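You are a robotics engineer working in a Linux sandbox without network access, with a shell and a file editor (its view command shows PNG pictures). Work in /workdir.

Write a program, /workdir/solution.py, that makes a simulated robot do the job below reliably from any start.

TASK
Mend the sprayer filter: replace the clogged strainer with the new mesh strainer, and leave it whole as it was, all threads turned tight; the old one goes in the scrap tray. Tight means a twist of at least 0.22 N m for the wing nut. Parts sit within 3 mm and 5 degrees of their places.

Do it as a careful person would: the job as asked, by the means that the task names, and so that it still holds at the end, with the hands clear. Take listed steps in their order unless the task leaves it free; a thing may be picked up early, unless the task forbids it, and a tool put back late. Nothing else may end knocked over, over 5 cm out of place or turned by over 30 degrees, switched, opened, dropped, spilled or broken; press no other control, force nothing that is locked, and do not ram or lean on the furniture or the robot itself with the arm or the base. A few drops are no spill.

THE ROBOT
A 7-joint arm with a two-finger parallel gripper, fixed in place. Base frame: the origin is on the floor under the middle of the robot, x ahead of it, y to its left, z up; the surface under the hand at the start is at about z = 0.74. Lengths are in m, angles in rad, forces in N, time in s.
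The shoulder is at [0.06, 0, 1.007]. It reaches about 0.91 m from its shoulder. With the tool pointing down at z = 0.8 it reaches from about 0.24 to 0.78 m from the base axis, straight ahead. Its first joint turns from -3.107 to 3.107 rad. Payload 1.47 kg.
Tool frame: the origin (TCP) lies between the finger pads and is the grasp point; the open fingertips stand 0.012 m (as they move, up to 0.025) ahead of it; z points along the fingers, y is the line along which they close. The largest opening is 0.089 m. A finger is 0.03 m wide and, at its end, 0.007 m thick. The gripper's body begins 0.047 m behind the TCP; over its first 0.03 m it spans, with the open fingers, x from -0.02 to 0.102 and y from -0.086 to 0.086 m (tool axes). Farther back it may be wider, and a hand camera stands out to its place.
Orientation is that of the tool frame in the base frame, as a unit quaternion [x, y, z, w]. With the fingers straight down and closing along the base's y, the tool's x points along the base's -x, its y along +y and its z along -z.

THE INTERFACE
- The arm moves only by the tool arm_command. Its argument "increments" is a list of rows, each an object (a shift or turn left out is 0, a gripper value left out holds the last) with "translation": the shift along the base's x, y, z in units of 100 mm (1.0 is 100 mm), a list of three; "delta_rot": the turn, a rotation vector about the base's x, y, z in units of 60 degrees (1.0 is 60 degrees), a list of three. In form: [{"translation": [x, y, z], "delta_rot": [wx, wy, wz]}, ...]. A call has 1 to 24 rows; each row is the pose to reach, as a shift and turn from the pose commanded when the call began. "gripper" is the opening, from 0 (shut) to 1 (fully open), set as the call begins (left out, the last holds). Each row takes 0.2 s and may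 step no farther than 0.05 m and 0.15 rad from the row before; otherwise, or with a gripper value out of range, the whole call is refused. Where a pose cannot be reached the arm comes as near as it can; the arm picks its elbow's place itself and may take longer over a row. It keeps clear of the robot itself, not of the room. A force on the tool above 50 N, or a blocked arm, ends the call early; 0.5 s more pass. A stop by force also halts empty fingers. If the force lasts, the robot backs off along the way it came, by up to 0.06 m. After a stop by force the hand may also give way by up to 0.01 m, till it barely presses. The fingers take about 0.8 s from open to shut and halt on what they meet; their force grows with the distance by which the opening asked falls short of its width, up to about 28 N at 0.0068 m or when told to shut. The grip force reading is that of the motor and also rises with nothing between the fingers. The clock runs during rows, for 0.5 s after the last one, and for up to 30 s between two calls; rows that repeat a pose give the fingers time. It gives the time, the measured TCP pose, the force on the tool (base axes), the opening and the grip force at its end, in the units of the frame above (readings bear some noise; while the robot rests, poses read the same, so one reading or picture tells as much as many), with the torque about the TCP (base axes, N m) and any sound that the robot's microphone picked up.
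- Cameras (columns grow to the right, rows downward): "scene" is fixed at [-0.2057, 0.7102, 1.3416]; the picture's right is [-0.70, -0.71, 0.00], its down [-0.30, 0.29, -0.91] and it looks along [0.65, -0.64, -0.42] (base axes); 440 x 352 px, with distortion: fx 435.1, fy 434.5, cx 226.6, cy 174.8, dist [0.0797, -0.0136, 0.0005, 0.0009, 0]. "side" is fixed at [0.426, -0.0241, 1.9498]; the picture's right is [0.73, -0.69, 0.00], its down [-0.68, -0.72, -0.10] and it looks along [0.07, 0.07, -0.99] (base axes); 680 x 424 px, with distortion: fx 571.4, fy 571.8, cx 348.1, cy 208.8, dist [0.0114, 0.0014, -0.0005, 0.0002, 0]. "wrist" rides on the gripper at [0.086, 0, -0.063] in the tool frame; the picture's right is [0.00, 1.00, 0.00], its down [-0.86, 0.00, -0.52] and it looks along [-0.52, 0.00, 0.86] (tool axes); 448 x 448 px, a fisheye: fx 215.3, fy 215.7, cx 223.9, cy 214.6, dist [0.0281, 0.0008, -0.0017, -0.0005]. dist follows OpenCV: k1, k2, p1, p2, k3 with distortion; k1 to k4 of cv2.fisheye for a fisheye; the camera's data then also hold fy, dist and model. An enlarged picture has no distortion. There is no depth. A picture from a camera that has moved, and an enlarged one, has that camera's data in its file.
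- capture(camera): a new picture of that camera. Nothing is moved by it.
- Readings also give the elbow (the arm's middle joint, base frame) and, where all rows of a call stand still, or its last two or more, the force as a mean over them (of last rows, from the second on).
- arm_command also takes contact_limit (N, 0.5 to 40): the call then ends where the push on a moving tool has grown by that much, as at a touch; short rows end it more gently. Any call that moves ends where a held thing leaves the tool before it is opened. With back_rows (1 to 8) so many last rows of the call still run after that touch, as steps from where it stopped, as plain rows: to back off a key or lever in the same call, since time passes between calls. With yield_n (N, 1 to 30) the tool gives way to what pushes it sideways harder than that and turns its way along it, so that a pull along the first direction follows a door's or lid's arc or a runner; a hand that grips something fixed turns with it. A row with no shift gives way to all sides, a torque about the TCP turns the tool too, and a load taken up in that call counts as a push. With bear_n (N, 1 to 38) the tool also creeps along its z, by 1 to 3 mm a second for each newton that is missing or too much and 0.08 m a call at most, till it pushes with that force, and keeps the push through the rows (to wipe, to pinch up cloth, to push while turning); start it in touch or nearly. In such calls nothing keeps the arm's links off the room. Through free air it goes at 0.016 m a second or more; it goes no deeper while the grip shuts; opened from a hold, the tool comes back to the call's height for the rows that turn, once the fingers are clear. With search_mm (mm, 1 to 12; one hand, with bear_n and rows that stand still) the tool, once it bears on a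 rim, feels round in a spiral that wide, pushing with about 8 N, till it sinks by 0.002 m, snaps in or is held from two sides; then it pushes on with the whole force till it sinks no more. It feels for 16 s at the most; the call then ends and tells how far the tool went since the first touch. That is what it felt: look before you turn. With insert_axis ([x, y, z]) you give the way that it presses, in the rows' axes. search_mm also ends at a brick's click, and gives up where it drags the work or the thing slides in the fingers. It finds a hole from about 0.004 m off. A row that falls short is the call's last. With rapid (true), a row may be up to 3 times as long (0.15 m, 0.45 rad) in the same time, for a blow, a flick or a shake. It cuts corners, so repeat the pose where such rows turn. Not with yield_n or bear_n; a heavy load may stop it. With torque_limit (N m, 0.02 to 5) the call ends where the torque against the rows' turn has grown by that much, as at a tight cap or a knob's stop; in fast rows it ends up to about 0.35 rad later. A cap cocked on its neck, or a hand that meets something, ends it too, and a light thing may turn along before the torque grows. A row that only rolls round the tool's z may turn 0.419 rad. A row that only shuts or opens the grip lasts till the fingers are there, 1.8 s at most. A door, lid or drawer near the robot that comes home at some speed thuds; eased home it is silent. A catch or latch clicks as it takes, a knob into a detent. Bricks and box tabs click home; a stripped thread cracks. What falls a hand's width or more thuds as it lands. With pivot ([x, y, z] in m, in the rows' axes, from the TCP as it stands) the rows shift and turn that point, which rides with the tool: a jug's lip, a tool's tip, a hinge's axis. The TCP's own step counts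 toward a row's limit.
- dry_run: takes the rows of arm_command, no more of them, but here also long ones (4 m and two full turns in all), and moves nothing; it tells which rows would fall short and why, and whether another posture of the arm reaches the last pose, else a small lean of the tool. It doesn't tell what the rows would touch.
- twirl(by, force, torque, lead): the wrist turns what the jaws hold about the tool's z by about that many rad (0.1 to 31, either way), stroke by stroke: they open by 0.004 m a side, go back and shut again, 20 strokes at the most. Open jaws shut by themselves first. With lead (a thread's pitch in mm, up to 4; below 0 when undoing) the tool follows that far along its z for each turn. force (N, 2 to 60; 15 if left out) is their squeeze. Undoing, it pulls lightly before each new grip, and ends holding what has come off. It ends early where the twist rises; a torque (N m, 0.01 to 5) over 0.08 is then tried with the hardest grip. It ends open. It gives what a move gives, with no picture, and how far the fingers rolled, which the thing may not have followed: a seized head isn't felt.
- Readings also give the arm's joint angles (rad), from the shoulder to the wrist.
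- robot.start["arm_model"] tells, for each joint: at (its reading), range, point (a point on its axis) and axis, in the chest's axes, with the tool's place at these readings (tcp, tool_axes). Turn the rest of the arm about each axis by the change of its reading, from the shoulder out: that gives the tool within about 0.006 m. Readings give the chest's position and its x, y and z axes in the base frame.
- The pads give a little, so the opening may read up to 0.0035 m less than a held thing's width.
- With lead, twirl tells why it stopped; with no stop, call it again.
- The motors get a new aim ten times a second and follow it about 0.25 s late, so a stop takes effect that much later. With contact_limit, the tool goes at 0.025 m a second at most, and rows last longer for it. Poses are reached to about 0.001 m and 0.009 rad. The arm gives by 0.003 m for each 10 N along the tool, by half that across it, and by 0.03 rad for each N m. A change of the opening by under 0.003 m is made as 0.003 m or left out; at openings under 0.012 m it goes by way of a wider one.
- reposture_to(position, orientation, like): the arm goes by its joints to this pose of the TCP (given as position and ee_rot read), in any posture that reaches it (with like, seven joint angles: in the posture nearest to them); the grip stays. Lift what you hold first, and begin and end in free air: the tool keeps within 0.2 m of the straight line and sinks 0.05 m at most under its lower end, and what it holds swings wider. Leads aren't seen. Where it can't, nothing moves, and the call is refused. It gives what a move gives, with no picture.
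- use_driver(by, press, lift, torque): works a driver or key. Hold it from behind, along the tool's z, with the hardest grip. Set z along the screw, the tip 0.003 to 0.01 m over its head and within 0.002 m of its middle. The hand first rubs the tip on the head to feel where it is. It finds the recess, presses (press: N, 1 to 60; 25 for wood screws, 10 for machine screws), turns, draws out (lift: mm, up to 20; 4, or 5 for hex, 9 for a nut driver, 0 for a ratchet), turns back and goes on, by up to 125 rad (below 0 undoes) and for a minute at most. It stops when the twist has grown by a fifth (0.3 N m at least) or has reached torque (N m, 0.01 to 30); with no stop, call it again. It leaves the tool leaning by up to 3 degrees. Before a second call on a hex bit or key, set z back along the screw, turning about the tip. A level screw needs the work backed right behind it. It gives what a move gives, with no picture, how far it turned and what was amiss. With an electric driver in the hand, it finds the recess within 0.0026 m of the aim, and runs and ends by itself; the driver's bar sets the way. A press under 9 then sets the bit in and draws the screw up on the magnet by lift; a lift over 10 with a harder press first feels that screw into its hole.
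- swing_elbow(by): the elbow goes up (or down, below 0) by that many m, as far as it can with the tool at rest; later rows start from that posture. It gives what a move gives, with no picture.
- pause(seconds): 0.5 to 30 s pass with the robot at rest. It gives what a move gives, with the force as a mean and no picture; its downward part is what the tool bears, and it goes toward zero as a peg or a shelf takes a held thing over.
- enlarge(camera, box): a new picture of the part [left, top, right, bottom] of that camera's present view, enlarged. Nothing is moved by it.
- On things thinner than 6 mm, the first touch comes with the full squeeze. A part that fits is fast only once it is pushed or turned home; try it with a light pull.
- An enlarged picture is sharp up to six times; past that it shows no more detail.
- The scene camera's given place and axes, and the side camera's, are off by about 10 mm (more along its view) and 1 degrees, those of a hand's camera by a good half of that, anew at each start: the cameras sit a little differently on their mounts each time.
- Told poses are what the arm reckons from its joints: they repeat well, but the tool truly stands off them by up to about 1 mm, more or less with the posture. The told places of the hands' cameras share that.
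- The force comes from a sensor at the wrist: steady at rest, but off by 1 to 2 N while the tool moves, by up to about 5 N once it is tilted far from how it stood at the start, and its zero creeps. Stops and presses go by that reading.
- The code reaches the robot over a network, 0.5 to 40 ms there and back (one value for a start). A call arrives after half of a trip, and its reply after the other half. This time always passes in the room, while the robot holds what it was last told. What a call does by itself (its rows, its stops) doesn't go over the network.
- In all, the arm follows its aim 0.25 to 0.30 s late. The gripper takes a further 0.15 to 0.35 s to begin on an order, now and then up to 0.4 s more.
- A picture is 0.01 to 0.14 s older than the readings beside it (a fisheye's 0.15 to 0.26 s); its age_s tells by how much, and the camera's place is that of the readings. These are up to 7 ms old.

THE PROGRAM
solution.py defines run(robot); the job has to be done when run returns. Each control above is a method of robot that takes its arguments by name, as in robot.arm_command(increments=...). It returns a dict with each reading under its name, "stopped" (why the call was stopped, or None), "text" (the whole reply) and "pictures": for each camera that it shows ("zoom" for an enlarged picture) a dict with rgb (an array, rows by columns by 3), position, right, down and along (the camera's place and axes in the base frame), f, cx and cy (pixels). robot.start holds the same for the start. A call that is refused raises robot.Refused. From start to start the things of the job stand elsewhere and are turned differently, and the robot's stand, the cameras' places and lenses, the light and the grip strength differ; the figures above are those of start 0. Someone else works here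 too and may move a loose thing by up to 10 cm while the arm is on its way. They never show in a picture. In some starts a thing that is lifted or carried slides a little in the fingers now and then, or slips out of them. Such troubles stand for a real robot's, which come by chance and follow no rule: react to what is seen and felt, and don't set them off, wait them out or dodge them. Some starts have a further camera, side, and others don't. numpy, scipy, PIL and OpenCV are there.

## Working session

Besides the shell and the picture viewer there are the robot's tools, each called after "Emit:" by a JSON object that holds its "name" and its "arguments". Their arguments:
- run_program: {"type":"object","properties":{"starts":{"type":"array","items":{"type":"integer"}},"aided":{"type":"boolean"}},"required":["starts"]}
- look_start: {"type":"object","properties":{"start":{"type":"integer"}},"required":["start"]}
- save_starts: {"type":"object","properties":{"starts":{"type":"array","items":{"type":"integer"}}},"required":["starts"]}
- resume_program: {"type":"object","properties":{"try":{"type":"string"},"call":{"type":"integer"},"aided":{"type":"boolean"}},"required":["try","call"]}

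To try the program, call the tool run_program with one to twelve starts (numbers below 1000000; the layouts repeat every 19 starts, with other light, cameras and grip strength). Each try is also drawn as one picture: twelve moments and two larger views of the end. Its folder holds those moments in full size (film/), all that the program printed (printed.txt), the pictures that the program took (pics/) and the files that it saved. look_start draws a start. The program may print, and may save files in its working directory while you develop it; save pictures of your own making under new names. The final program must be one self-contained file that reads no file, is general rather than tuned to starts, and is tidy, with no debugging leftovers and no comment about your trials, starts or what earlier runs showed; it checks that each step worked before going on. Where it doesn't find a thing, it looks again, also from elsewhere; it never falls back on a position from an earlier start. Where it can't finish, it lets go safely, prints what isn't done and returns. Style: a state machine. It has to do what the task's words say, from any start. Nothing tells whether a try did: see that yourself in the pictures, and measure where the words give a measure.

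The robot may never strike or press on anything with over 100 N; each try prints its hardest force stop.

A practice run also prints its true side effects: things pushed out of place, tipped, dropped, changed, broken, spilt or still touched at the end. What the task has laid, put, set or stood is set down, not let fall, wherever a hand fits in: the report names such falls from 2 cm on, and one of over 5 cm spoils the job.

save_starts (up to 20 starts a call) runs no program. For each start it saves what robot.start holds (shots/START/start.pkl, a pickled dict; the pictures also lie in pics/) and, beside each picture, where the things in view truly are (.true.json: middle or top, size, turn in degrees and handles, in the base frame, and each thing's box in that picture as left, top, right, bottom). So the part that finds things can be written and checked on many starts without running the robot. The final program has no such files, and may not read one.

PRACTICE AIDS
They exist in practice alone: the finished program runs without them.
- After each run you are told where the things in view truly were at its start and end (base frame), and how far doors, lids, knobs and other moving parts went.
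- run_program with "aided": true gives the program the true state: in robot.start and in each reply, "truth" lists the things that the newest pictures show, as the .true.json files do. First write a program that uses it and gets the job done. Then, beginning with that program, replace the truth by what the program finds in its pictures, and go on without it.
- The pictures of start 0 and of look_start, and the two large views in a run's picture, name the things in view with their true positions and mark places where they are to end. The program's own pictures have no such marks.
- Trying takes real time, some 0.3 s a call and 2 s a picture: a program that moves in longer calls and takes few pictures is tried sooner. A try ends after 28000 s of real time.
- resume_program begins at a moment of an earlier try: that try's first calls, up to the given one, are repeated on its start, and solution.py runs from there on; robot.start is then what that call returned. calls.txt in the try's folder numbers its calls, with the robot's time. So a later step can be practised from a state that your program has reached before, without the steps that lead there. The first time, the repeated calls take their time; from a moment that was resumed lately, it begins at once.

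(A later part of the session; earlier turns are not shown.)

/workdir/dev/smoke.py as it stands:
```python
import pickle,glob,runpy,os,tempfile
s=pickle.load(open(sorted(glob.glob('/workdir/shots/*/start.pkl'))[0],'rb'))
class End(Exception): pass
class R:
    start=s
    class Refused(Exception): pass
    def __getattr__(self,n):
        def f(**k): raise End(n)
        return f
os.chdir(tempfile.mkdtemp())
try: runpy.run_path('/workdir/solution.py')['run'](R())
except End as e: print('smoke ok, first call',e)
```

```bash
cd /workdir && diff -r dev/src_035 src; cat dev/ev.sh dev/tw.sh
```

```text
diff -r dev/src_035/10_geometry.py src/10_geometry.py
185a186,191
>     def front(self):
>         """Points strewn over the faces that look along its z axis."""
>         strewn = [solid.scatter(20000) for solid in self.solids]
>         return np.vstack([points[normals[:, 2] > 0.3] for points, normals in strewn])
> 
>     @functools.cached_property
diff -r dev/src_035/50_bench.py src/50_bench.py
2a3,4
> HEADROOM, CARRYING_HEIGHT = 0.125, 0.04
> 
5,7c7,18
<     """Points along the edges of the whole hand in the tool frame; a leaning hand brings the wrist low too."""
<     shapes = [finger_shape(round(opening, 3)), HAND_BODY, *[WRIST_JOINTS] * leaning]
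<     return np.vstack([points for shape in shapes for points in (shape.corners, shape.points[::2])])
---
>     """Points on the edges and the front of the hand in the tool frame; a leaning hand brings the wrist low too."""
>     hand = [finger_shape(round(opening, 3)), HAND_BODY]
>     edges = [points for shape in hand + [WRIST_JOINTS] * leaning for points in (shape.corners, shape.points[::2])]
>     return np.vstack([*edges, *(shape.front for shape in hand)])
> 
> 
> def lifted(tool, height):
>     """The tool pose at another height, or as high toward it as the arm reaches."""
>     pose = Pose([*tool.p[:2], height], tool.R)
>     while pose.p[2] > tool.p[2] and not in_reach(pose, spare=0.004):
>         pose = pose.shifted(-0.004 * UP)
>     return pose
88,89c99,103
<     def route(self, relief, start, goal, points, headroom):
<         """Tool poses from start to goal that lift the given points (tool frame) over everything between."""
---
>     def route(self, relief, start, goal, points, low):
>         """Tool poses from start to goal that lift the given points (tool frame) over everything between.
> 
>         A low route climbs as late and comes down as early as it can; any other keeps to one height.
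>         """
91,93c105,107
<         floor = np.maximum(relief[4], self.level)
<         rises = [max(0, (floor[self.cells(tool(points))] - tool(points)[:, 2]).max() + 0.018) for tool in way]
<         cruise = max(tool.p[2] + rise for tool, rise in zip(way, rises))
---
>         floor = np.maximum(relief[4], self.level) + 0.018
>         needs = np.array([tool.p[2] + (floor[self.cells(tool(points))] - tool(points)[:, 2]).max() for tool in way])
>         needs[[0, -1]] = np.maximum(needs[[0, -1]], [start.p[2], goal.p[2]])
95,103c109,118
<             cruise = max(cruise, self.level + headroom - (points @ goal.R[2]).min())
<         lifted = [tool.shifted(UP * (cruise - tool.p[2])) for tool in way]
<         for number, tool in enumerate(way):
<             while lifted[number].p[2] > tool.p[2] and not in_reach(lifted[number], spare=0.004):
<                 lifted[number] = lifted[number].shifted(-0.004 * UP)
<         poses = line(start, lifted[0])
<         for tool in [lifted[0], *lifted[1:], lifted[-1]]:
<             poses += line(poses[-1], tool, 0.045)
<         return poses + line(poses[-1], goal)
---
>             headroom = CARRYING_HEIGHT if low else HEADROOM
>             needs = np.maximum(needs, self.level + headroom - (points @ goal.R[2]).min())
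>         poses = [start]
>         for number, leg in enumerate(zip(way, way[1:])):
>             height = min(needs[:number + 2].max(), needs[number:].max()) if low else needs.max()
>             first, last = (lifted(tool, height) for tool in leg)
>             if abs(first.p[2] - poses[-1].p[2]) > 0.012:
>                 poses += [poses[-1], *line(poses[-1], first), first]
>             poses += line(poses[-1], last, 0.045)
>         return poses[1:] + [poses[-1], *line(poses[-1], goal)]
diff -r dev/src_035/55_scene.py src/55_scene.py
5d4
< HEADROOM, CARRYING_HEIGHT = 0.125, 0.04
256,257c255,256
<         if thing.kind.period and math.cos((thing.pose.inverse() @ pose).yaw) < 0:
<             pose = pose @ Pose(R=about_z(math.pi))
---
>         spin = (thing.pose.inverse() @ pose).yaw
>         pose = pose @ Pose(R=about_z((wrap(spin, thing.kind.period) if thing.kind.period else 0) - spin))
272,273c271,272
<     def route(self, start, goal, points, headroom):
<         return self.bench.route(self.bench.relief(self.shapes()), start, goal, points, headroom)
---
>     def route(self, start, goal, points, low):
>         return self.bench.route(self.bench.relief(self.shapes()), start, goal, points, low)
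diff -r dev/src_035/60_job.py src/60_job.py
166c166
<         way = scene.route(arm.aim, goal, points, CARRYING_HEIGHT if self.hold else HEADROOM)
---
>         way = scene.route(arm.aim, goal, points, low=bool(self.hold))
179c179
<     def overhead(self, point, swing):
---
>     def overhead(self, point, swing, height=LOOKING_HEIGHT):
181c181
<         position = at_polar(np.clip(radius_of(point), 0.3, 0.6), azimuth(point), self.scene.level + LOOKING_HEIGHT)
---
>         position = at_polar(np.clip(radius_of(point), 0.3, 0.6), azimuth(point), self.scene.level + height)
257,258c257,258
<         If the top keeps coming at another height, it is the hold that is amiss: then the part is let go all
<         the same, and looked for afterwards.
---
>         If it meets something too high, other spots are tried first. A part let go at another height than
>         was foreseen is looked for afterwards.
265,267c265,267
<             arm.move(goal.shifted(-0.015 * UP), 0.0015, contact_limit=2.5)
<         amiss = abs(arm.pose.p[2] - goal.p[2]) > 6 * MM
<         self.tries["land"] = self.tries["land"] + 1 if amiss else 0
---
>             arm.move(goal.shifted(-0.025 * UP), 0.0015, contact_limit=2.5)
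>         excess = arm.pose.p[2] - goal.p[2]
>         self.tries["land"] = self.tries["land"] + 1 if excess > 6 * MM or not arm.stopped else 0
272c272
<         part.lost = amiss
---
>         part.lost = abs(excess) > 6 * MM
328c328
<         self.travel(self.overhead(scene.tray.middle, 0))
---
>         self.travel(self.overhead(scene.tray.middle, 0, 0.19))
#!/bin/bash
# events of runs
for d in "$@"; do echo "== $d"; grep -h "TROUBLE\|ROUGH\|SHIFTED\|LOCATE\|EXAMINE\|LOST\|DROP\|Not done\|The filter\|Error" /workdir/runs/$d/log.txt | sed 's/array//g; s/  */ /g; s/\[ /[/g' | cut -c1-${W:-170}; grep -A8 Traceback /workdir/runs/$d/printed.txt | tail -4; done
#!/bin/bash
# the last twists of the tightening
for d in "$@"; do echo -n "$d: "; awk '/STATE TIGHTEN/{f=1} f&&/Tz/{for(i=1;i<=NF;i++) if($i=="Tz"){v=$(i+1)}; if(v>0.2){l=v} else if(l){printf "%s ",l; l=0}} END{print ""}' /workdir/runs/$d/log.txt; done
```

```bash
cd /workdir && dev/build.sh src/*.py dev/log.py && python3 dev/smoke.py 2>&1 | tail -5; cat src/60_job.py
```

```text
2135 solution.py
smoke ok, first call reposture_to
# ---------------------------------------------------------------- the job

PITCH = 1.25 * MM
THREAD_TOP = 173.5 * MM
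TIGHT = 0.38
NUT_OPENING = 0.05
NUT_HOLD = Pose(UP * WING_NUT.top.along, FINGERS_DOWN)
SURVEY_VIEWS = [(0.36, 0, 1.2, 2.7), (0.45, 0.6, 1.2, 2.2), (0.58, 0.45, 1.12, 0.9),
                (0.5, 0, 1.2, 0), (0.58, -0.45, 1.12, -0.9), (0.45, -0.6, 1.2, -2.2)]
CALIBRATION_VIEWS = [(0.04, -0.7), (0.04, 2.3), (-0.04, 3.8), (-0.04, 0.8)]
MOUNT_FREEDOM = [0.006] * 3 + [0.01] * 3
LOOKING_HEIGHT = 0.31

State = enum.Enum("State", "SURVEY CALIBRATE MAP CHOOSE UNSCREW PICK PARK SCRAP FIT RUN_DOWN TIGHTEN "
                           "RECOVER SEEK INSPECT GIVE_UP LEAVE DONE")


class Job:
    """The state machine. Each state is the method of its name, and returns the next state.

    part is the part in work and errand the state that it is bound for. While it is carried, hold is its
    pose in the tool frame, and square tells that it sits there truly enough to be fitted.
    """

    def __init__(self, robot):
        self.arm = Arm(robot)
        self.scene = Scene()
        self.part = self.errand = self.hold = None
        self.square = self.tight = False
        self.reason = None
        self.tries = collections.Counter()

    @property
    def hand(self):
        return Hand(self.arm.aim, self.hold, self.arm.width)

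    def run(self):
        state = State.SURVEY
        while state is not State.DONE:
            try:
                state = getattr(self, state.name.lower())()
            except (Slipped, Surprise, Stuck, self.arm.robot.Refused) as trouble:
                state = self.after(state, trouble)

    def after(self, state, trouble):
        """The state that deals with a trouble met in another."""
        if self.reason:
            return State.LEAVE if state is State.GIVE_UP else State.DONE
        if isinstance(trouble, (Slipped, Surprise)):
            return State.RECOVER if isinstance(trouble, Slipped) else State.SEEK
        self.reason = str(trouble)
        return State.GIVE_UP

    def attempt(self, step, limit):
        """Counts a try at a step with the present part."""
        self.tries[step, self.part] += 1
        if self.tries[step, self.part] > limit:
            raise Stuck(f"could not {step} the {self.part.kind.name}")

    # ---- getting to know the bench

    def survey(self):
        """Finds the filter and takes pictures of the table from all round it."""
        arm = self.arm
        under = np.array([*arm.pose.p[:2], TABLE])
        view = arm.view(arm.lens)
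        arm.calibration.wood = table_colour(view, under)
        fit = search(FILTER, [view], TABLE, around(under, 1.5))
        arm.unwind()
        for angle in (0, 0.7, -0.7, 1.4, -1.4):
            if fit is None:
                arm.follow(arc(arm.aim, tool_pose(at_polar(0.4, angle, 1.2), angle + 2.7)))
                fit = search(FILTER, [arm.photo()], TABLE, around(under, 1.5))
        if fit is None:
            raise Stuck("the filter is nowhere to be seen")
        views = self.scene.survey = self.tour(azimuth(fit.pose.p))
        fit = fit_shape(CLOSED_FILTER, fit.pose, views, [0.01, 0.01, 0, 0, 0, 0.03], (12, 8, 5, 3), MOUNT_FREEDOM)
        arm.calibration.mount = fit.mount
        self.scene.place_filter(fit.pose)
        return State.CALIBRATE

    def tour(self, angle):
        views = []
        for radius, aside, z, swing in SURVEY_VIEWS:
            self.travel(tool_pose(at_polar(radius, angle + aside, z), angle + aside + swing))
            views.append(self.arm.photo())
        if self.arm.contorted:
            self.arm.unwind()
        return views

    def calibrate(self):
        """Fits the filter's pose and the camera's mount together, and feels the filter's height."""
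        arm, scene = self.arm, self.scene
        base = scene.base
        arm.follow(arc(arm.aim, tool_pose(base([0, 0, 0.33]), base.yaw - 0.7)))
        views = list(scene.survey)
        for x, heading in CALIBRATION_VIEWS:
            arm.follow(arc(arm.aim, tool_pose(base([x, 0, 0.295]), base.yaw + heading)))
            views.append(arm.close_up(base(CLOSED_FILTER.corners), 1.05))
        freedom = [0.004, 0.004, 0.002, 0, 0, 0.02]
        fit = fit_shape(CLOSED_FILTER, base, views, freedom, (16, 8, 5, 3), MOUNT_FREEDOM)
        arm.calibration.mount = fit.mount
        arm.follow(arc(arm.aim, tool_pose(fit.pose([0, 0, 0.27]), fit.pose.yaw)))
        gap = self.touch(fit.pose(UP * BAR_TOP), fit.pose.yaw)
        arm.shift(0.04 * UP)
        if abs(gap) > 6 * MM:
            raise Stuck("the filter's top is not where it shows")
        freedom[2] = 0
        base = fit.pose.shifted(gap * UP)
        fit = fit_shape(CLOSED_FILTER, base, views, freedom, (6, 4, 3), MOUNT_FREEDOM)
        arm.calibration.mount = fit.mount
        scene.place_filter(fit.pose)
        return State.MAP

    def map(self):
        """Finds the new strainer and the tray, and maps what else stands on the table."""
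        scene = self.scene
        remoteness = around(scene.base.p, 1.0)
        for thing in (scene.new, scene.tray):
            fit = search(thing.kind, scene.survey, scene.level, remoteness)
            for aside in (0.5, -0.5):
                if fit is None:
                    self.arm.move(Pose([*self.arm.aim.p[:2], 1.12], self.arm.aim.R))
                    fit = search(thing.kind, self.tour(azimuth(scene.base.p) + aside), scene.level, remoteness)
            if fit is None:
                raise Stuck(f"the {thing.kind.name} is nowhere to be seen")
            thing.pose = fit.pose
        for thing in scene.loose:
            thing.home = thing.middle
        scene.bench = Bench(scene.base.p)
        scene.bench.carve(scene.survey, scene.shapes(tray=TRAY))
        return State.CHOOSE

    # ---- choosing the next errand

    def choose(self):
        """Goes on with the part in hand, or else takes the next one; what is in its way comes off first."""
        scene = self.scene
        if any(thing.lost for thing in scene.loose):
            return State.SEEK
        if self.hold:
            return State.PARK if self.errand is State.FIT and not self.square else self.errand
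        if self.arm.contorted:
            self.arm.unwind()
        missing = [part for part in scene.assembly if not part.seated] if scene.scrapped else [scene.old]
        if not missing:
            return State.INSPECT if self.tight else State.TIGHTEN
        wanted = next(filter(scene.cramped, missing), missing[0])
        self.part = scene.in_the_way(wanted) or wanted
        self.errand = State.SCRAP if self.part is scene.old else State.FIT if self.part is missing[0] else State.PARK
        return State.UNSCREW if scene.on_stud(self.part) else State.PICK

    # ---- moves and looks that several states share

    def travel(self, goal, opening=None):
        """Goes to a tool pose over everything on the way, opening the fingers meanwhile; low down it feels its way."""
        arm, scene = self.arm, self.scene
        if scene.bench is None:
            arm.follow(arc(arm.aim, goal))
            return
        widest = max(arm.width, opening or 0)
        leaning = max(lean_of(arm.aim), lean_of(goal)) > 0.3
        points = np.vstack([hand_points(0), hand_points(widest / 2), hand_points(widest, leaning)])
        if self.hold:
            points = np.vstack([points, self.hold(self.part.kind.shape.points[::6])])
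        way = scene.route(arm.aim, goal, points, low=bool(self.hold))
        high = [tool(points)[:, 2].min() > scene.level + HEADROOM - 0.01 for tool in way]
        cut = max((number + 1 for number in np.flatnonzero(high)), default=0)
        options = {} if opening is None else {"gripper": opening / FULL_OPENING}
        if not (arm.follow(way[:cut], **options) and arm.follow(way[cut:], contact_limit=8, **options)):
            self.balk(goal)

    def balk(self, pose):
        """Lifts the hand off something unforeseen, and shuns the pose that led to it."""
        self.scene.balked.append(pose)
        self.arm.shift(0.04 * UP, 0.01)
        raise Surprise

    def overhead(self, point, swing, height=LOOKING_HEIGHT):
        """The tool pose for looking down on a point."""
        position = at_polar(np.clip(radius_of(point), 0.3, 0.6), azimuth(point), self.scene.level + height)
        return tool_pose(position, azimuth(point) + swing)

    def look_round(self, point, look):
        """Pictures of a place from three sides."""
        views = []
        for swing in np.copysign(2.1, swing_of(self.arm.aim)) * np.array([1, 0, -1]):
            self.travel(self.overhead(point, swing))
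            views.append(look())
        return views

    def touch(self, point, heading):
        """Brings the shut fingers down on a point from above; tells how much higher they met something."""
        arm = self.arm
        if arm.width > 2 * MM:
            arm.grip(0)
        goal = tool_pose(point + UP * fingertip(0), heading)
        if arm.move(goal.shifted(0.008 * UP), 0.005, contact_limit=4):
            arm.move(goal.shifted(-0.008 * UP), 0.002, contact_limit=3)
        return arm.pose.p[2] - goal.p[2]

    def press_home(self, part, heading):
        """Feels the top of a part that was just fitted, pressing ever harder while it stands high."""
        top = part.pose(UP * part.kind.height)
        gap = self.touch(top, heading)
        for depth in (5 * MM, 8 * MM, 11 * MM):
            if 0.8 * MM < gap < 7 * MM:
                self.arm.shift(-(gap + depth) * UP, 0.002)
                self.arm.shift((gap + depth + 0.005) * UP)
                gap = self.touch(top, heading)
        self.arm.shift(0.03 * UP)
        return abs(gap) < 1.6 * MM

    def sight(self, thing):
        """Takes a close look at a thing where it should be, and corrects its place."""
        kind, covers = thing.kind, self.scene.shapes(without=thing)
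        view = self.arm.close_up(thing.corners, 1.5)
        pose = aligned(kind, thing.pose, view, 1.6)
        fit, free = (refine(kind, pose, [view], 3 * MM, loose, covers) for loose in (False, True))
        if self.scene.on_stud(thing) or (free.quality > fit.quality + 0.1 and thing is not self.scene.tray):
            fit = free
        examined, thing.examined = thing.examined, False
        if fit.quality > SEEN:
            self.scene.place(thing, fit.pose)
        elif not examined:
            thing.lost = True
            raise Surprise

    def check_hold(self):
        """Looks at how the part sits in the fingers; tells whether it has shifted there."""
        kind, arm = self.part.kind, self.arm
        slid = self.hold.shifted(0.012 * UP)
        view = arm.close_up(arm.pose(np.vstack([self.hold(kind.shape.corners), slid(kind.shape.corners)])), 1.4)
        fit = in_hand(kind, self.hold, view.seen_from(arm.pose))
        shift = fit.pose(self.hold.inverse()(PADS)) - PADS
        swing = angle_between(fit.pose.R[:, 2], self.hold.R[:, 2])
        if fit.quality > SEEN and (np.linalg.norm(shift) > 4 * MM or swing > 0.09):
            self.hold, self.square = fit.pose, False
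            return True
        if kind is WING_NUT:
            self.hold = Pose(self.hold.p, self.hold.R @ about_z((self.hold.inverse() @ fit.pose).yaw))
        elif fit.quality > SEEN and shift[2] > 2 * MM:
            self.hold = self.hold.shifted(shift * UP)
            return True
        return False

    def let_go(self, pose, seated):
        """Opens the fingers and draws them clear of the part, which stays at the pose."""
        part, arm = self.part, self.arm
        arm.grip(arm.width + 0.014)
        part.pose, part.seated, self.hold = pose, seated, None
        arm.move(part.hover(arm.aim), 0.012)

    def set_down(self, goal, level):
        """Lowers the held part to a tool pose, at which it should meet a level top, and lets it go there.

        If it meets something too high, other spots are tried first. A part let go at another height than
        was foreseen is looked for afterwards.
        """
        arm, part, kind = self.arm, self.part, self.part.kind
        self.travel(goal.shifted(0.045 * UP))
        if self.check_hold():
            return
        if arm.move(goal.shifted(0.006 * UP), 0.005, contact_limit=4):
            arm.move(goal.shifted(-0.025 * UP), 0.0015, contact_limit=2.5)
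        excess = arm.pose.p[2] - goal.p[2]
        self.tries["land"] = self.tries["land"] + 1 if excess > 6 * MM or not arm.stopped else 0
        if 0 < self.tries["land"] < 3:
            self.balk(goal)
        pose = arm.pose @ self.hold
        self.let_go(kind.settled(pose, 0 if pose.tilt < kind.steady + 0.1 else kind.nearest_tilt(pose), level), False)
        part.lost = abs(excess) > 6 * MM

    # ---- carrying parts

    def planned_grasp(self):
        grasp = self.scene.grasp(self.part, to_stand=self.errand is not State.SCRAP)
        if grasp is None:
            raise Stuck(f"the hand cannot get at the {self.part.kind.name}")
        return grasp

    def pick(self):
        """Looks at the part, takes it and lifts it."""
        arm, scene, part = self.arm, self.scene, self.part
        self.attempt("pick up", 16)
        grasp = self.planned_grasp()
        self.travel(grasp.hover, grasp.opening)
        self.sight(part)
        grasp = self.planned_grasp()
        if apart(arm.aim, grasp.hover, 0.01, 0.3) or abs(arm.width - grasp.opening) > 3 * MM:
            self.travel(grasp.hover, grasp.opening)
        arm.settle(grasp.hover)
        arm.move(grasp.tool, 0.004, contact_limit=5)
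        missed = grasp.tool.inverse()(arm.pose.p) * [1, 0, 1]
        if missed[2] > (-3 if grasp.grip else -6) * MM:
            arm.grip(0)
            if grasp.took(arm.width):
                return self.lift(grasp.hold().shifted(-missed), grasp.square)
            arm.grip(grasp.opening)
        arm.move(grasp.hover, 0.012)
        scene.balked.append(grasp.hover)
        part.lost = True
        return State.SEEK

    def lift(self, hold, square):
        """Lifts the gripped part off the table, or clear of the studs."""
        arm, scene, part = self.arm, self.scene, self.part
        rise = scene.level + CLEAR_OF_STUDS - part.corners[:, 2].min() if scene.on_filter(part) else 0.02
        self.hold, self.square, arm.load = hold, square, arm.width
        part.pose, part.seated = None, False
        arm.shift(rise * UP, 0.01)
        self.check_hold()
        return State.CHOOSE

    def park(self):
        """Puts the held part on the table, upright if the hold allows."""
        self.attempt("put down", 12)
        goal = self.scene.parking(self.part, self.hand)
        if goal is None:
            raise Stuck(f"there is no room for the {self.part.kind.name}")
        self.set_down(goal, self.scene.level)
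        return State.CHOOSE

    def scrap(self):
        """Looks at the tray and puts the old strainer in."""
        scene = self.scene
        self.attempt("scrap", 8)
        self.travel(self.overhead(scene.tray.middle, 0, 0.19))
        self.sight(scene.tray)
        goal = scene.scrapping(self.hand)
        if goal is None:
            raise Stuck("the tray is out of reach")
        self.set_down(goal, scene.level + 4 * MM)
        return State.CHOOSE

    def fit(self):
        """Puts the held part on the filter, and feels that it is home."""
        arm, scene, part = self.arm, self.scene, self.part
        self.attempt("fit", 6)
        is_nut = part in scene.nuts
        seat = scene.base @ part.seat
        heading = scene.base.yaw + math.pi * (is_nut or math.cos(self.hold.yaw) < 0)
        seat = seat @ Pose(R=about_z(heading - (seat @ self.hold.inverse()).yaw))
        if is_nut:
            seat = seat.shifted(UP * (THREAD_TOP - part.seat.p[2]))
        goal = seat @ self.hold.inverse()
        foot = seat.p[2] - scene.level
        clear, mouth = (goal.shifted(UP * (height - foot)) for height in (CLEAR_OF_STUDS, part.mouth + 4 * MM))
        self.travel(clear)
        if self.check_hold():
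            return State.CHOOSE
        arm.settle(clear.shifted(-0.012 * UP))
        if arm.move(mouth, 0.005, contact_limit=5):
            arm.settle(mouth)
        if not self.insert(goal, 2 * MM if is_nut else 5.8 * MM):
            arm.move(Pose([*arm.aim.p[:2], clear.p[2]], arm.aim.R), 0.01)
            self.square = False
        elif is_nut:
            return State.RUN_DOWN
        else:
            self.let_go(seat, seated=True)
            part.seated = self.press_home(part, heading)
            part.lost = not part.seated
        return State.CHOOSE

    def insert(self, goal, slack):
        """Lowers the held part to within slack of its seat; where it catches, goes the way that it is pushed."""
        arm = self.arm
        arm.rest()
        free, aside = arm.force, np.zeros(3)
        for count in range(16):
            arm.move(goal.shifted(aside - 4 * MM * UP), 0.002, contact_limit=3)
            height = arm.pose.p[2]
            if height < goal.p[2] + 1.5 * MM:
                return True
            arm.shift(-2.5 * MM * UP)
            arm.rest()
            push = (arm.force - free) * [1, 1, 0]
            if arm.pose.p[2] < height - 1.2 * MM:
                aside += push / 6000
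                continue
            if height < goal.p[2] + slack:
                arm.shift(2 * MM * UP)
                return True
            spiral = about_z(2.4 * count) @ [0.8 * MM * math.sqrt(count + 1), 0, 0]
            aside = aside + 0.9 * MM * unit(push) if np.linalg.norm(push) > 1.5 else spiral
            arm.move(Pose([*arm.aim.p[:2], height + 3 * MM], arm.aim.R))
            arm.move(Pose([*(goal.p + aside)[:2], height + 3 * MM], goal.R))
        return False

    # ---- the wing nuts

    def nut_grasp(self, nut, way):
        """The tool pose along a nut's wings that leaves the wrist room to turn it that way (1 undoes)."""
        stud = self.scene.stud_near(nut.pose.p)
        swing = wrap(way * (nut.pose.yaw - azimuth(stud)) + math.pi / 2 - 0.45, math.pi) - math.pi / 2 + 0.45
        return tool_pose([*stud[:2], nut.pose.p[2] + WING_NUT.top.along], azimuth(stud) + way * swing)

    def reach_nut(self, nut, way):
        """Looks at a nut on its stud and brings the open fingers round it."""
        self.travel(nut.hover(self.nut_grasp(nut, way)), NUT_OPENING)
        self.sight(nut)
        grasp = self.nut_grasp(nut, way)
        self.arm.follow(arc(self.arm.aim, nut.hover(grasp)))
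        self.arm.move(grasp, 0.004, contact_limit=5)

    def leave_nut(self, nut):
        self.arm.grip(NUT_OPENING)
        self.arm.move(nut.hover(self.arm.aim))

    def grip_nut(self, nut, way):
        """Rolls the open fingers back along the nut's wings and shuts them."""
        arm = self.arm
        grasp = self.nut_grasp(nut, way)
        angle = swing_of(grasp) - swing_of(arm.aim)
        if abs(angle) > 0.05:
            arm.roll(angle)
        arm.settle(grasp)
        arm.grip(0)
        if abs(arm.width - WING_NUT.top.width) > 3 * MM:
            self.leave_nut(nut)
            nut.lost = True
            raise Surprise

    def turn_nut(self, nut, angle, **options):
        """Turns the gripped nut along its thread, anticlockwise above zero."""
        before = swing_of(self.arm.pose)
        done = self.arm.roll(angle, angle * PITCH / (2 * math.pi), **options)
        turned = swing_of(self.arm.pose) - before
        nut.pose = Pose(nut.pose.p + UP * turned * PITCH / (2 * math.pi), about_z(self.arm.pose.yaw))
        return done

    def comes_off(self):
        """Whether the gripped nut follows a light pull."""
        arm = self.arm
        height = arm.pose.p[2]
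        arm.shift(4 * MM * UP)
        if arm.pose.p[2] > height + 2.6 * MM:
            return True
        arm.shift(-4 * MM * UP)
        return False

    def unscrew(self):
        """Undoes the nut by half turns till it comes off."""
        arm, nut = self.arm, self.part
        self.attempt("undo", 5)
        self.tight = False
        for stroke in range(24):
            if stroke < 2:
                self.reach_nut(nut, 1)
            self.grip_nut(nut, 1)
            self.turn_nut(nut, math.pi / 2 - swing_of(arm.aim))
            if nut.pose.p[2] > self.scene.level + THREAD_TOP - 2 * MM and self.comes_off():
                return self.lift(NUT_HOLD, True)
            arm.grip(NUT_OPENING)
        return State.UNSCREW

    def run_down(self):
        """Screws the nut that was just put on down to a little over its seat, and tries that it has taken."""
        arm, nut = self.arm, self.part
        nut.pose = Pose(self.scene.base(nut.seat.p * [1, 1, 0] + UP * THREAD_TOP), about_z(arm.pose.yaw))
        nut.seated, self.hold, arm.load = True, None, None
        for stroke in range(11):
            if stroke:
                arm.grip(NUT_OPENING)
                self.grip_nut(nut, -1)
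            self.turn_nut(nut, -math.pi / 2 - swing_of(arm.aim), torque_limit=0.25)
            if stroke == 3 and self.comes_off():
                return self.lift(NUT_HOLD, False)
        self.leave_nut(nut)
        return State.CHOOSE

    def tighten(self):
        """Turns the nuts by turns, so that the bar stays level, till both hold the twist down on the bar."""
        scene = self.scene
        self.part, held = scene.nuts[0], 0
        self.attempt("tighten", 5)
        for nut in scene.nuts * 16:
            held = held + 1 if self.tighten_nut(nut) else 0
            if held == 3:
                break
        for nut in scene.nuts:
            nut.seated = nut.pose.p[2] < scene.level + BAR_TOP + 3 * MM
        self.tight = held == 3
        return State.CHOOSE

    def tighten_nut(self, nut):
        """One stroke of half a turn at most; tells whether it ended at the full twist."""
        arm = self.arm
        self.reach_nut(nut, -1)
        arm.rest()
        idle = arm.torque[2]
        self.grip_nut(nut, -1)
        twist = 0.0
        if not self.turn_nut(nut, max(-math.pi, -1.6 - swing_of(arm.aim)), step=0.14, torque_limit=0.1):
            while twist < TIGHT and swing_of(arm.aim) > -2.7:
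                self.turn_nut(nut, -0.07 if twist < 0.28 else -0.04)
                twist = arm.torque[2] - idle
        self.leave_nut(nut)
        return twist >= TIGHT

    # ---- troubles

    def recover(self):
        """After a slip: goes on if the fingers still hold the part, or else counts it as lost."""
        arm, part = self.arm, self.part
        arm.grip(0)
        if arm.width > 2.5 * MM:
            arm.load, self.square = arm.width, False
            self.check_hold()
        else:
            part.pose, part.lost, self.hold = arm.pose @ self.hold, True, None
        return State.CHOOSE

    def seek(self):
        """Looks from all sides for what is lost, and for anything else round there that has moved."""
        arm, scene = self.arm, self.scene
        self.tries["seek"] += 1
        if self.tries["seek"] > 24:
            raise Stuck("things keep turning up out of place")
        lost = next((thing for thing in scene.loose if thing.lost), None)
        centre = lost.middle if lost else arm.pose.p
        if arm.contorted:
            arm.unwind()
        views = self.look_round(centre, arm.photo)
        scene.bench.carve(views)
        if lost:
            self.find(lost, views)
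        for thing in scene.loose:
            near = thing.pose and np.linalg.norm((thing.middle - centre)[:2]) < 0.3
            if near and thing is not lost and not thing.lost and not scene.shows(thing, views):
                fit = scene.locate(thing, views, 0.2)
                if not (fit and self.confirm(thing, fit.pose)) and thing.seated:
                    thing.lost = not self.confirm(thing, thing.pose)
        return State.CHOOSE

    def find(self, thing, views):
        """Makes sure of a lost thing's place: by the pictures at hand, else by tours of the whole table."""
        scene = self.scene
        for within, point in ((0.45, None), (1.5, scene.base.p), (1.5, thing.middle)):
            views, refuted = views if point is None else self.tour(azimuth(point)), []
            while len(refuted) < 3 and (fit := scene.locate(thing, views, within, refuted)):
                if self.confirm(thing, fit.pose):
                    return
                refuted.append(fit.pose(thing.kind.middle))
        raise Stuck(f"the {thing.kind.name} is nowhere to be seen")

    def confirm(self, thing, pose):
        """Takes close-ups of a place; if the thing is there, notes how it rests."""
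        kind, scene = thing.kind, self.scene
        close_up = functools.partial(self.arm.close_up, pose(kind.shape.corners), 1.8)
        fit = examine(kind, pose, self.look_round(pose(kind.middle), close_up), scene.shapes(without=thing))
        thing.examined = fit.quality > SEEN and scene.possible(thing, fit.pose)
        if thing.examined:
            scene.place(thing, fit.pose)
        return thing.examined

    # ---- the ends

    def inspect(self):
        """Sees that the old strainer is still in the tray, and leaves the hand high over it."""
        scene = self.scene
        self.travel(self.overhead(scene.tray.middle, 0))
        self.sight(scene.tray)
        self.sight(scene.old)
        if not scene.scrapped:
            return State.CHOOSE
        print("The filter is mended.")
        return State.DONE

    def give_up(self):
        """Tells what is left undone, and puts down what is held."""
        scene = self.scene
        undone = [] if scene.scrapped else ["the clogged strainer is not in the tray"]
        undone += [f"the {part.kind.name} is not in its place" for part in scene.assembly if not part.seated]
        undone += [] if self.tight else ["the wing nuts are not tightened"]
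        print(f"Not done, because {self.reason}: {'; '.join(undone) or 'the last look is missing'}.")
        for _ in range(3):
            goal = self.hold and scene.parking(self.part, self.hand)
            if goal:
                self.set_down(goal, scene.level)
        return State.LEAVE

    def leave(self):
        """Lets go, only once what is still held bears on something, and lifts the hand."""
        arm = self.arm
        arm.load = None
        if self.hold:
            arm.shift((self.scene.level - arm.aim.p[2]) * UP, 0.005, contact_limit=4)
        arm.grip(arm.width + 0.014)
        arm.shift(max(TABLE + LOOKING_HEIGHT - arm.aim.p[2], 0) * UP)
        return State.DONE


def run(robot):
    Job(robot).run()
```

Emit:
{"name": "run_program", "arguments": {"starts": [137,138,139,140,141,142,143,144,145,146,147,148]}}

```text
start 137: the program ran to its end; ended at 1050 s after 625 calls; force stops 0; side effects: none; picture: runs/038_start137/film.png
truly, at the start (base frame, m): mesh strainer middle [0.443, -0.03, 0.754], turned 2.0 degrees; filter housing middle [0.47, 0.12, 0.84], turned -90.0 degrees; clamp bar middle [0.47, 0.12, 0.9], turned -90.0 degrees; wing nut middle [0.47, 0.168, 0.919], turned -90.0 degrees; wing nut middle [0.47, 0.072, 0.919], turned -90.0 degrees; scrap tray top [0.508, 0.409, 0.744], turned -73.0 degrees; scrap tray middle [0.508, 0.409, 0.76], turned -73.0 degrees
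truly, at the end (base frame, m): mesh strainer middle [0.47, 0.12, 0.832], turned -15.0 degrees; filter housing middle [0.47, 0.121, 0.84], turned -90.0 degrees; clamp bar middle [0.47, 0.121, 0.9], turned -90.0 degrees; wing nut middle [0.47, 0.168, 0.919], turned -120.0 degrees; wing nut middle [0.47, 0.072, 0.919], turned -99.0 degrees; clogged strainer middle [0.507, 0.408, 0.782], turned -149.0 degrees; scrap tray top [0.508, 0.409, 0.744], turned -73.0 degrees; scrap tray middle [0.508, 0.409, 0.76], turned -73.0 degrees
The filter is mended.

start 138: the program ran to its end; ended at 1054 s after 620 calls; force stops 0; side effects: none; picture: runs/038_start138/film.png
truly, at the start (base frame, m): mesh strainer middle [0.432, -0.174, 0.778], turned 53.0 degrees; filter housing middle [0.52, 0.02, 0.84], turned -90.0 degrees; clamp bar middle [0.52, 0.02, 0.9], turned -90.0 degrees; wing nut middle [0.52, 0.068, 0.919], turned -90.0 degrees; wing nut middle [0.52, -0.028, 0.919], turned -90.0 degrees; scrap tray top [0.407, 0.269, 0.744], turned -117.0 degrees; scrap tray middle [0.407, 0.269, 0.76], turned -117.0 degrees
truly, at the end (base frame, m): mesh strainer middle [0.519, 0.019, 0.832], turned -37.0 degrees; filter housing middle [0.52, 0.02, 0.84], turned -90.0 degrees; clamp bar middle [0.521, 0.02, 0.9], turned -90.0 degrees; wing nut middle [0.52, 0.068, 0.919], turned -102.0 degrees; wing nut middle [0.52, -0.028, 0.919], turned 61.0 degrees; clogged strainer middle [0.407, 0.268, 0.782], turned -152.0 degrees; scrap tray top [0.407, 0.269, 0.744], turned -117.0 degrees; scrap tray middle [0.407, 0.269, 0.76], turned -117.0 degrees
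The filter is mended.

start 139: the program ran to its end; ended at 1009 s after 596 calls; force stops 0; side effects: none; picture: runs/038_start139/film.png
truly, at the start (base frame, m): mesh strainer middle [0.285, 0.45, 0.778], turned 75.0 degrees; filter housing middle [0.389, 0.488, 0.84], turned -45.0 degrees; clamp bar middle [0.389, 0.488, 0.9], turned -45.0 degrees; wing nut middle [0.355, 0.522, 0.919], turned -45.0 degrees; wing nut middle [0.423, 0.454, 0.919], turned -45.0 degrees; scrap tray top [0.152, 0.698, 0.744], turned -65.0 degrees; peg block middle [0.573, 0.29, 0.758], turned -37.0 degrees
truly, at the end (base frame, m): mesh strainer middle [0.389, 0.488, 0.832], turned 30.0 degrees; filter housing middle [0.388, 0.488, 0.84], turned -47.0 degrees; clamp bar middle [0.388, 0.488, 0.9], turned -45.0 degrees; wing nut middle [0.355, 0.522, 0.919], turned -76.0 degrees; wing nut middle [0.423, 0.454, 0.919], turned -55.0 degrees; clogged strainer middle [0.152, 0.698, 0.782], turned -87.0 degrees; scrap tray top [0.152, 0.698, 0.744], turned -65.0 degrees; scrap tray middle [0.152, 0.698, 0.76], turned -65.0 degrees
The filter is mended.

start 140: the program ran to its end; ended at 1044 s after 654 calls; force stops 0; side effects: none; picture: runs/038_start140/film.png
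truly, at the start (base frame, m): mesh strainer middle [0.587, -0.263, 0.778], turned 5.0 degrees; filter housing middle [0.52, 0.07, 0.84], turned -90.0 degrees; clamp bar middle [0.52, 0.07, 0.9], turned -90.0 degrees; wing nut middle [0.52, 0.118, 0.919], turned -90.0 degrees; wing nut middle [0.52, 0.022, 0.919], turned -90.0 degrees; scrap tray top [0.589, 0.343, 0.744], turned -85.0 degrees
truly, at the end (base frame, m): mesh strainer middle [0.52, 0.069, 0.832], turned -85.0 degrees; filter housing middle [0.52, 0.069, 0.84], turned -90.0 degrees; clamp bar middle [0.519, 0.07, 0.9], turned -90.0 degrees; wing nut middle [0.52, 0.118, 0.919], turned -148.0 degrees; wing nut middle [0.52, 0.022, 0.919], turned 145.0 degrees; clogged strainer middle [0.588, 0.343, 0.782], turned -151.0 degrees; scrap tray top [0.589, 0.343, 0.744], turned -85.0 degrees; scrap tray middle [0.589, 0.343, 0.76], turned -85.0 degrees
The filter is mended.

start 141: the program ran to its end; ended at 971 s after 566 calls; force stops 0; side effects: none; picture: runs/038_start141/film.png
truly, at the start (base frame, m): mesh strainer middle [0.459, -0.068, 0.778], turned 145.0 degrees; filter housing middle [0.52, 0.07, 0.84], turned -90.0 degrees; clamp bar middle [0.52, 0.07, 0.9], turned -90.0 degrees; wing nut middle [0.52, 0.118, 0.919], turned -90.0 degrees; wing nut middle [0.52, 0.022, 0.919], turned -90.0 degrees; scrap tray top [0.628, 0.371, 0.744], turned -107.0 degrees
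truly, at the end (base frame, m): mesh strainer middle [0.52, 0.07, 0.832], turned 55.0 degrees; filter housing middle [0.52, 0.071, 0.84], turned -90.0 degrees; clamp bar middle [0.52, 0.069, 0.9], turned -90.0 degrees; wing nut middle [0.52, 0.118, 0.919], turned -91.0 degrees; wing nut middle [0.52, 0.022, 0.919], turned -96.0 degrees; clogged strainer middle [0.627, 0.37, 0.782], turned -150.0 degrees; scrap tray top [0.628, 0.371, 0.744], turned -107.0 degrees; scrap tray middle [0.628, 0.371, 0.76], turned -107.0 degrees
The filter is mended.

start 142: the program ran to its end; ended at 985 s after 587 calls; force stops 0; side effects: none; picture: runs/038_start142/film.png
truly, at the start (base frame, m): mesh strainer middle [0.653, 0.039, 0.778], turned -179.0 degrees; filter housing middle [0.57, 0.07, 0.84], turned -90.0 degrees; clamp bar middle [0.57, 0.07, 0.9], turned -90.0 degrees; wing nut middle [0.57, 0.118, 0.919], turned -90.0 degrees; wing nut middle [0.57, 0.022, 0.919], turned -90.0 degrees; scrap tray top [0.483, 0.307, 0.744], turned -67.0 degrees
truly, at the end (base frame, m): mesh strainer middle [0.57, 0.07, 0.832], turned 92.0 degrees; filter housing middle [0.571, 0.07, 0.84], turned -90.0 degrees; clamp bar middle [0.57, 0.07, 0.9], turned -90.0 degrees; wing nut middle [0.57, 0.118, 0.919], turned -94.0 degrees; wing nut middle [0.57, 0.022, 0.919], turned 87.0 degrees; clogged strainer middle [0.484, 0.307, 0.782], turned -150.0 degrees; scrap tray top [0.483, 0.307, 0.744], turned -67.0 degrees; scrap tray middle [0.483, 0.307, 0.76], turned -67.0 degrees
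The filter is mended.

start 143: the program ran to its end; ended at 1086 s after 644 calls; force stops 0; side effects: none; picture: runs/038_start143/film.png
truly, at the start (base frame, m): mesh strainer middle [0.589, 0.367, 0.778], turned 90.0 degrees; filter housing middle [0.46, 0.488, 0.84], turned -45.0 degrees; clamp bar middle [0.46, 0.488, 0.9], turned -45.0 degrees; wing nut middle [0.426, 0.522, 0.919], turned -45.0 degrees; wing nut middle [0.493, 0.454, 0.919], turned -45.0 degrees; scrap tray top [0.261, 0.6, 0.744], turned -67.0 degrees
truly, at the end (base frame, m): mesh strainer middle [0.46, 0.488, 0.832], turned 45.0 degrees; filter housing middle [0.459, 0.488, 0.84], turned -45.0 degrees; clamp bar middle [0.46, 0.488, 0.9], turned -45.0 degrees; wing nut middle [0.426, 0.522, 0.919], turned -43.0 degrees; wing nut middle [0.493, 0.454, 0.919], turned -54.0 degrees; clogged strainer middle [0.26, 0.599, 0.782], turned -120.0 degrees; scrap tray top [0.261, 0.6, 0.744], turned -67.0 degrees; scrap tray middle [0.261, 0.6, 0.76], turned -67.0 degrees
The filter is mended.

start 144: the program ran to its end; ended at 1029 s after 617 calls; force stops 0; side effects: none; picture: runs/038_start144/film.png
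truly, at the start (base frame, m): mesh strainer middle [0.481, 0.007, 0.778], turned 179.0 degrees; filter housing middle [0.47, 0.17, 0.84], turned -90.0 degrees; clamp bar middle [0.47, 0.17, 0.9], turned -90.0 degrees; wing nut middle [0.47, 0.218, 0.919], turned -90.0 degrees; wing nut middle [0.47, 0.122, 0.919], turned -90.0 degrees; scrap tray top [0.433, 0.499, 0.744], turned -114.0 degrees; peg block middle [0.46, -0.1, 0.758], turned -82.0 degrees
truly, at the end (base frame, m): mesh strainer middle [0.47, 0.169, 0.832], turned 88.0 degrees; filter housing middle [0.471, 0.17, 0.84], turned -90.0 degrees; clamp bar middle [0.471, 0.17, 0.9], turned -90.0 degrees; wing nut middle [0.47, 0.218, 0.919], turned -120.0 degrees; wing nut middle [0.47, 0.122, 0.919], turned -102.0 degrees; clogged strainer middle [0.432, 0.499, 0.782], turned -120.0 degrees; scrap tray top [0.433, 0.499, 0.744], turned -114.0 degrees; scrap tray middle [0.433, 0.499, 0.76], turned -114.0 degrees
The filter is mended.

start 145: the program ran to its end; ended at 979 s after 588 calls; force stops 0; side effects: none; picture: runs/038_start145/film.png
truly, at the start (base frame, m): mesh strainer middle [0.659, 0.175, 0.778], turned 136.0 degrees; filter housing middle [0.389, 0.417, 0.84], turned -45.0 degrees; clamp bar middle [0.389, 0.417, 0.9], turned -45.0 degrees; wing nut middle [0.355, 0.451, 0.919], turned -45.0 degrees; wing nut middle [0.423, 0.383, 0.919], turned -45.0 degrees; scrap tray top [0.15, 0.557, 0.744], turned -11.0 degrees
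truly, at the end (base frame, m): mesh strainer middle [0.389, 0.417, 0.832], turned 113.0 degrees; filter housing middle [0.389, 0.417, 0.84], turned -45.0 degrees; clamp bar middle [0.39, 0.417, 0.9], turned -45.0 degrees; wing nut middle [0.355, 0.451, 0.919], turned 137.0 degrees; wing nut middle [0.423, 0.383, 0.919], turned -58.0 degrees; clogged strainer middle [0.151, 0.557, 0.782], turned -96.0 degrees; scrap tray top [0.15, 0.557, 0.744], turned -11.0 degrees; scrap tray middle [0.15, 0.557, 0.76], turned -11.0 degrees
The filter is mended.

start 146: the program ran to its end; ended at 981 s after 588 calls; force stops 0; side effects: none; picture: runs/038_start146/film.png
truly, at the start (base frame, m): mesh strainer middle [0.367, 0.39, 0.778], turned 10.0 degrees; filter housing middle [0.353, 0.523, 0.84], turned -45.0 degrees; clamp bar middle [0.353, 0.523, 0.9], turned -45.0 degrees; wing nut middle [0.32, 0.557, 0.919], turned -45.0 degrees; wing nut middle [0.387, 0.489, 0.919], turned -45.0 degrees; scrap tray top [0.121, 0.612, 0.744], turned -18.0 degrees
truly, at the end (base frame, m): mesh strainer middle [0.353, 0.523, 0.832], turned -34.0 degrees; filter housing middle [0.353, 0.523, 0.84], turned -45.0 degrees; clamp bar middle [0.354, 0.524, 0.9], turned -45.0 degrees; wing nut middle [0.32, 0.557, 0.919], turned -47.0 degrees; wing nut middle [0.387, 0.489, 0.919], turned -49.0 degrees; clogged strainer middle [0.122, 0.612, 0.782], turned -90.0 degrees; scrap tray top [0.121, 0.612, 0.744], turned -18.0 degrees; scrap tray middle [0.121, 0.612, 0.76], turned -18.0 degrees
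The filter is mended.

start 147: the program ran to its end; ended at 1170 s after 716 calls; force stops 0; side effects: none; picture: runs/038_start147/film.png
truly, at the start (base frame, m): mesh strainer middle [0.439, -0.17, 0.778], turned -153.0 degrees; filter housing middle [0.52, 0.07, 0.84], turned -90.0 degrees; clamp bar middle [0.52, 0.07, 0.9], turned -90.0 degrees; wing nut middle [0.52, 0.118, 0.919], turned -90.0 degrees; wing nut middle [0.52, 0.022, 0.919], turned -90.0 degrees; scrap tray top [0.612, 0.338, 0.744], turned -68.0 degrees
truly, at the end (base frame, m): mesh strainer middle [0.521, 0.07, 0.832], turned 106.0 degrees; filter housing middle [0.52, 0.07, 0.84], turned -89.0 degrees; clamp bar middle [0.521, 0.07, 0.9], turned -90.0 degrees; wing nut middle [0.52, 0.118, 0.919], turned -100.0 degrees; wing nut middle [0.52, 0.022, 0.919], turned 90.0 degrees; clogged strainer middle [0.611, 0.338, 0.782], turned -150.0 degrees; scrap tray top [0.612, 0.338, 0.744], turned -68.0 degrees; scrap tray middle [0.612, 0.338, 0.76], turned -68.0 degrees
The filter is mended.

start 148: the program ran to its end; ended at 985 s after 581 calls; force stops 0; side effects: none; picture: runs/038_start148/film.png
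truly, at the start (base frame, m): mesh strainer middle [0.441, -0.128, 0.778], turned 132.0 degrees; filter housing middle [0.52, 0.12, 0.84], turned -90.0 degrees; clamp bar middle [0.52, 0.12, 0.9], turned -90.0 degrees; wing nut middle [0.52, 0.168, 0.919], turned -90.0 degrees; wing nut middle [0.52, 0.072, 0.919], turned -90.0 degrees; scrap tray top [0.521, 0.439, 0.744], turned -91.0 degrees; peg block middle [0.51, -0.15, 0.758], turned -82.0 degrees
truly, at the end (base frame, m): mesh strainer middle [0.52, 0.119, 0.832], turned 43.0 degrees; filter housing middle [0.52, 0.119, 0.84], turned -90.0 degrees; clamp bar middle [0.52, 0.119, 0.9], turned -90.0 degrees; wing nut middle [0.52, 0.168, 0.919], turned -90.0 degrees; wing nut middle [0.52, 0.072, 0.919], turned -92.0 degrees; clogged strainer middle [0.521, 0.439, 0.782], turned -158.0 degrees; scrap tray top [0.521, 0.439, 0.744], turned -91.0 degrees; scrap tray middle [0.521, 0.439, 0.76], turned -91.0 degrees
The filter is mended.
```

```bash
cd /workdir && R=$(cd runs; ls -d 038_*); dev/ev.sh $R; dev/tw.sh $R
```

```text
== 038_start137
The filter is mended.
== 038_start138
 SIGHT clamp bar loose (363.7 79.1 739.8 y-59.9 t0.0) d(tool) [0.7 -1. 0. ] q 0.00 0.00 LOST
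 TROUBLE PICK Surprise clamp bar #367
 LOCATE clamp bar lost (346.3 -12.7 739.1 y117.1 t0.0) mid [346.3 -12.7 745.1] q 0.87 sup 0.87 TRUE [] 1s
 EXAMINE clamp bar (347.1 -11.8 740.5 y117.1 t4.0) mid [346.8 -12. 746.5] q 0.89 sup 0.89 TRUE [] 1s
 LOCATE clogged strainer None TRUE [] 3s
The filter is mended.
== 038_start139
 SHIFTED housing #229
The filter is mended.
== 038_start140
 SHIFTED clamp bar #219
 SHIFTED housing #234
 SIGHT wing nut seated (520.9 22.1 907.0 y-87.4 t0.0) d(tool) [-0.5 -0.7 0.1] q 0.28 0.27 LOST
 TROUBLE TIGHTEN Surprise wing nut #533
 LOCATE wing nut lost (521.0 21.8 906.3 y-89.6 t0.7) mid [520.8 21.8 919. ] q 0.86 sup 0.86 TRUE [] 6s
 EXAMINE wing nut (520.6 21.7 906.7 y90.5 t0.5) mid [520.6 21.8 919.4] q 0.82 sup 0.82 TRUE [] 2s
The filter is mended.
== 038_start141
The filter is mended.
== 038_start142
 SHIFTED clamp bar #367
The filter is mended.
== 038_start143
 SIGHT clamp bar loose (501.8 242.4 740.6 y-90.0 t0.0) d(tool) [-0.4 -0. 0.1] q 0.01 0.01 LOST
 TROUBLE PICK Surprise clamp bar #352
 LOCATE clamp bar lost (464.4 300.3 740.3 y88.9 t0.0) mid [464.4 300.3 746.3] q 0.88 sup 0.88 TRUE [] 1s
 EXAMINE clamp bar (463.8 300.1 741.7 y88.8 t4.7) mid [464.3 300.1 747.6] q 0.91 sup 0.91 TRUE [] 1s
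 GRASP clamp bar ROUGH (464.3 300.1 767.1 y-76.2 t0.0) span 59 off 0 room 6
 GRASP clamp bar ROUGH (463.4 301.7 760.8 y-76.5 t0.0) span 59 off 0 room 6
 SIGHT clamp bar loose (500.6 243.2 740.6 y-104.9 t0.0) d(tool) [-0.9 1.3 0. ] q 0.18 0.20 LOST
 TROUBLE PICK Surprise clamp bar #394
 LOCATE clamp bar lost (497.3 241.6 740.4 y93.5 t0.0) mid [497.3 241.6 746.4] q 0.85 sup 0.85 TRUE [] 1s
 EXAMINE clamp bar (497.6 241.7 740.0 y93.3 t1.1) mid [497.5 241.6 746. ] q 0.92 sup 0.92 TRUE [] 1s
The filter is mended.
== 038_start144
 SIGHT stopper loose (386.3 320.4 739.5 y-90.2 t0.0) d(tool) [0.1 -1. 0. ] q 0.00 0.00 LOST
 TROUBLE PICK Surprise stopper #304
 LOCATE stopper lost (435.2 368.9 764.2 y0.0 t0.0) mid [435.2 368.9 751.7] q 0.73 sup 0.73 TRUE [] 1s
 EXAMINE stopper (435.9 369.3 739.3 y-0.0 t0.9) mid [436. 369.5 751.8] q 0.71 sup 0.71 TRUE [] 1s
 LOCATE clogged strainer None TRUE [] 1s
The filter is mended.
== 038_start145
The filter is mended.
== 038_start146
The filter is mended.
== 038_start147
 TROUBLE PICK Slipped clamp bar #211
 LOCATE clamp bar lost (520.3 70.1 893.7 y-90.1 t0.5) mid [520.3 70.1 899.7] q 0.84 sup 0.84 TRUE [] 8s
 EXAMINE clamp bar (520.2 70.2 894.3 y89.9 t0.7) mid [520.2 70.3 900.3] q 0.88 sup 0.88 TRUE [] 1s
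 TROUBLE PARK Slipped housing #257
 LOCATE housing lost (406.7 75.9 765.8 y-89.5 t90.0) mid [352.7 75.4 765.8] q 0.67 sup 0.67 TRUE [] 3s
 EXAMINE housing (407.0 75.9 766.7 y-89.5 t90.0) mid [353. 75.4 766.7] q 0.48 sup 0.48 TRUE [] 1s
 TROUBLE FIT Slipped mesh strainer #323
 LOCATE mesh strainer lost (494.5 -65.4 740.2 y0.0 t0.0) mid [494.5 -65.4 778.2] q 0.85 sup 0.85 TRUE [] 1s
 EXAMINE mesh strainer (495.0 -64.9 740.6 y-0.0 t0.2) mid [495. -65. 778.6] q 0.78 sup 0.78 TRUE [] 1s
 SHIFTED clamp bar #484
The filter is mended.
== 038_start148
The filter is mended.
038_start137: 0.21 0.44 0.22 0.38 0.55 
038_start138: 0.39 0.43 0.5 
038_start139: 0.22 0.43 0.43 0.54 
038_start140: 0.44 0.41 0.51 
038_start141: 0.41 0.4 0.39 
038_start142: 0.23 0.41 0.5 0.43 
038_start143: 0.35 0.39 0.39 
038_start144: 0.4 0.42 0.68 
038_start145: 0.35 0.4 0.51 
038_start146: 0.22 0.38 0.42 0.43 
038_start147: 0.49 0.42 0.58 
038_start148: 0.23 0.39 0.4 0.4 
```

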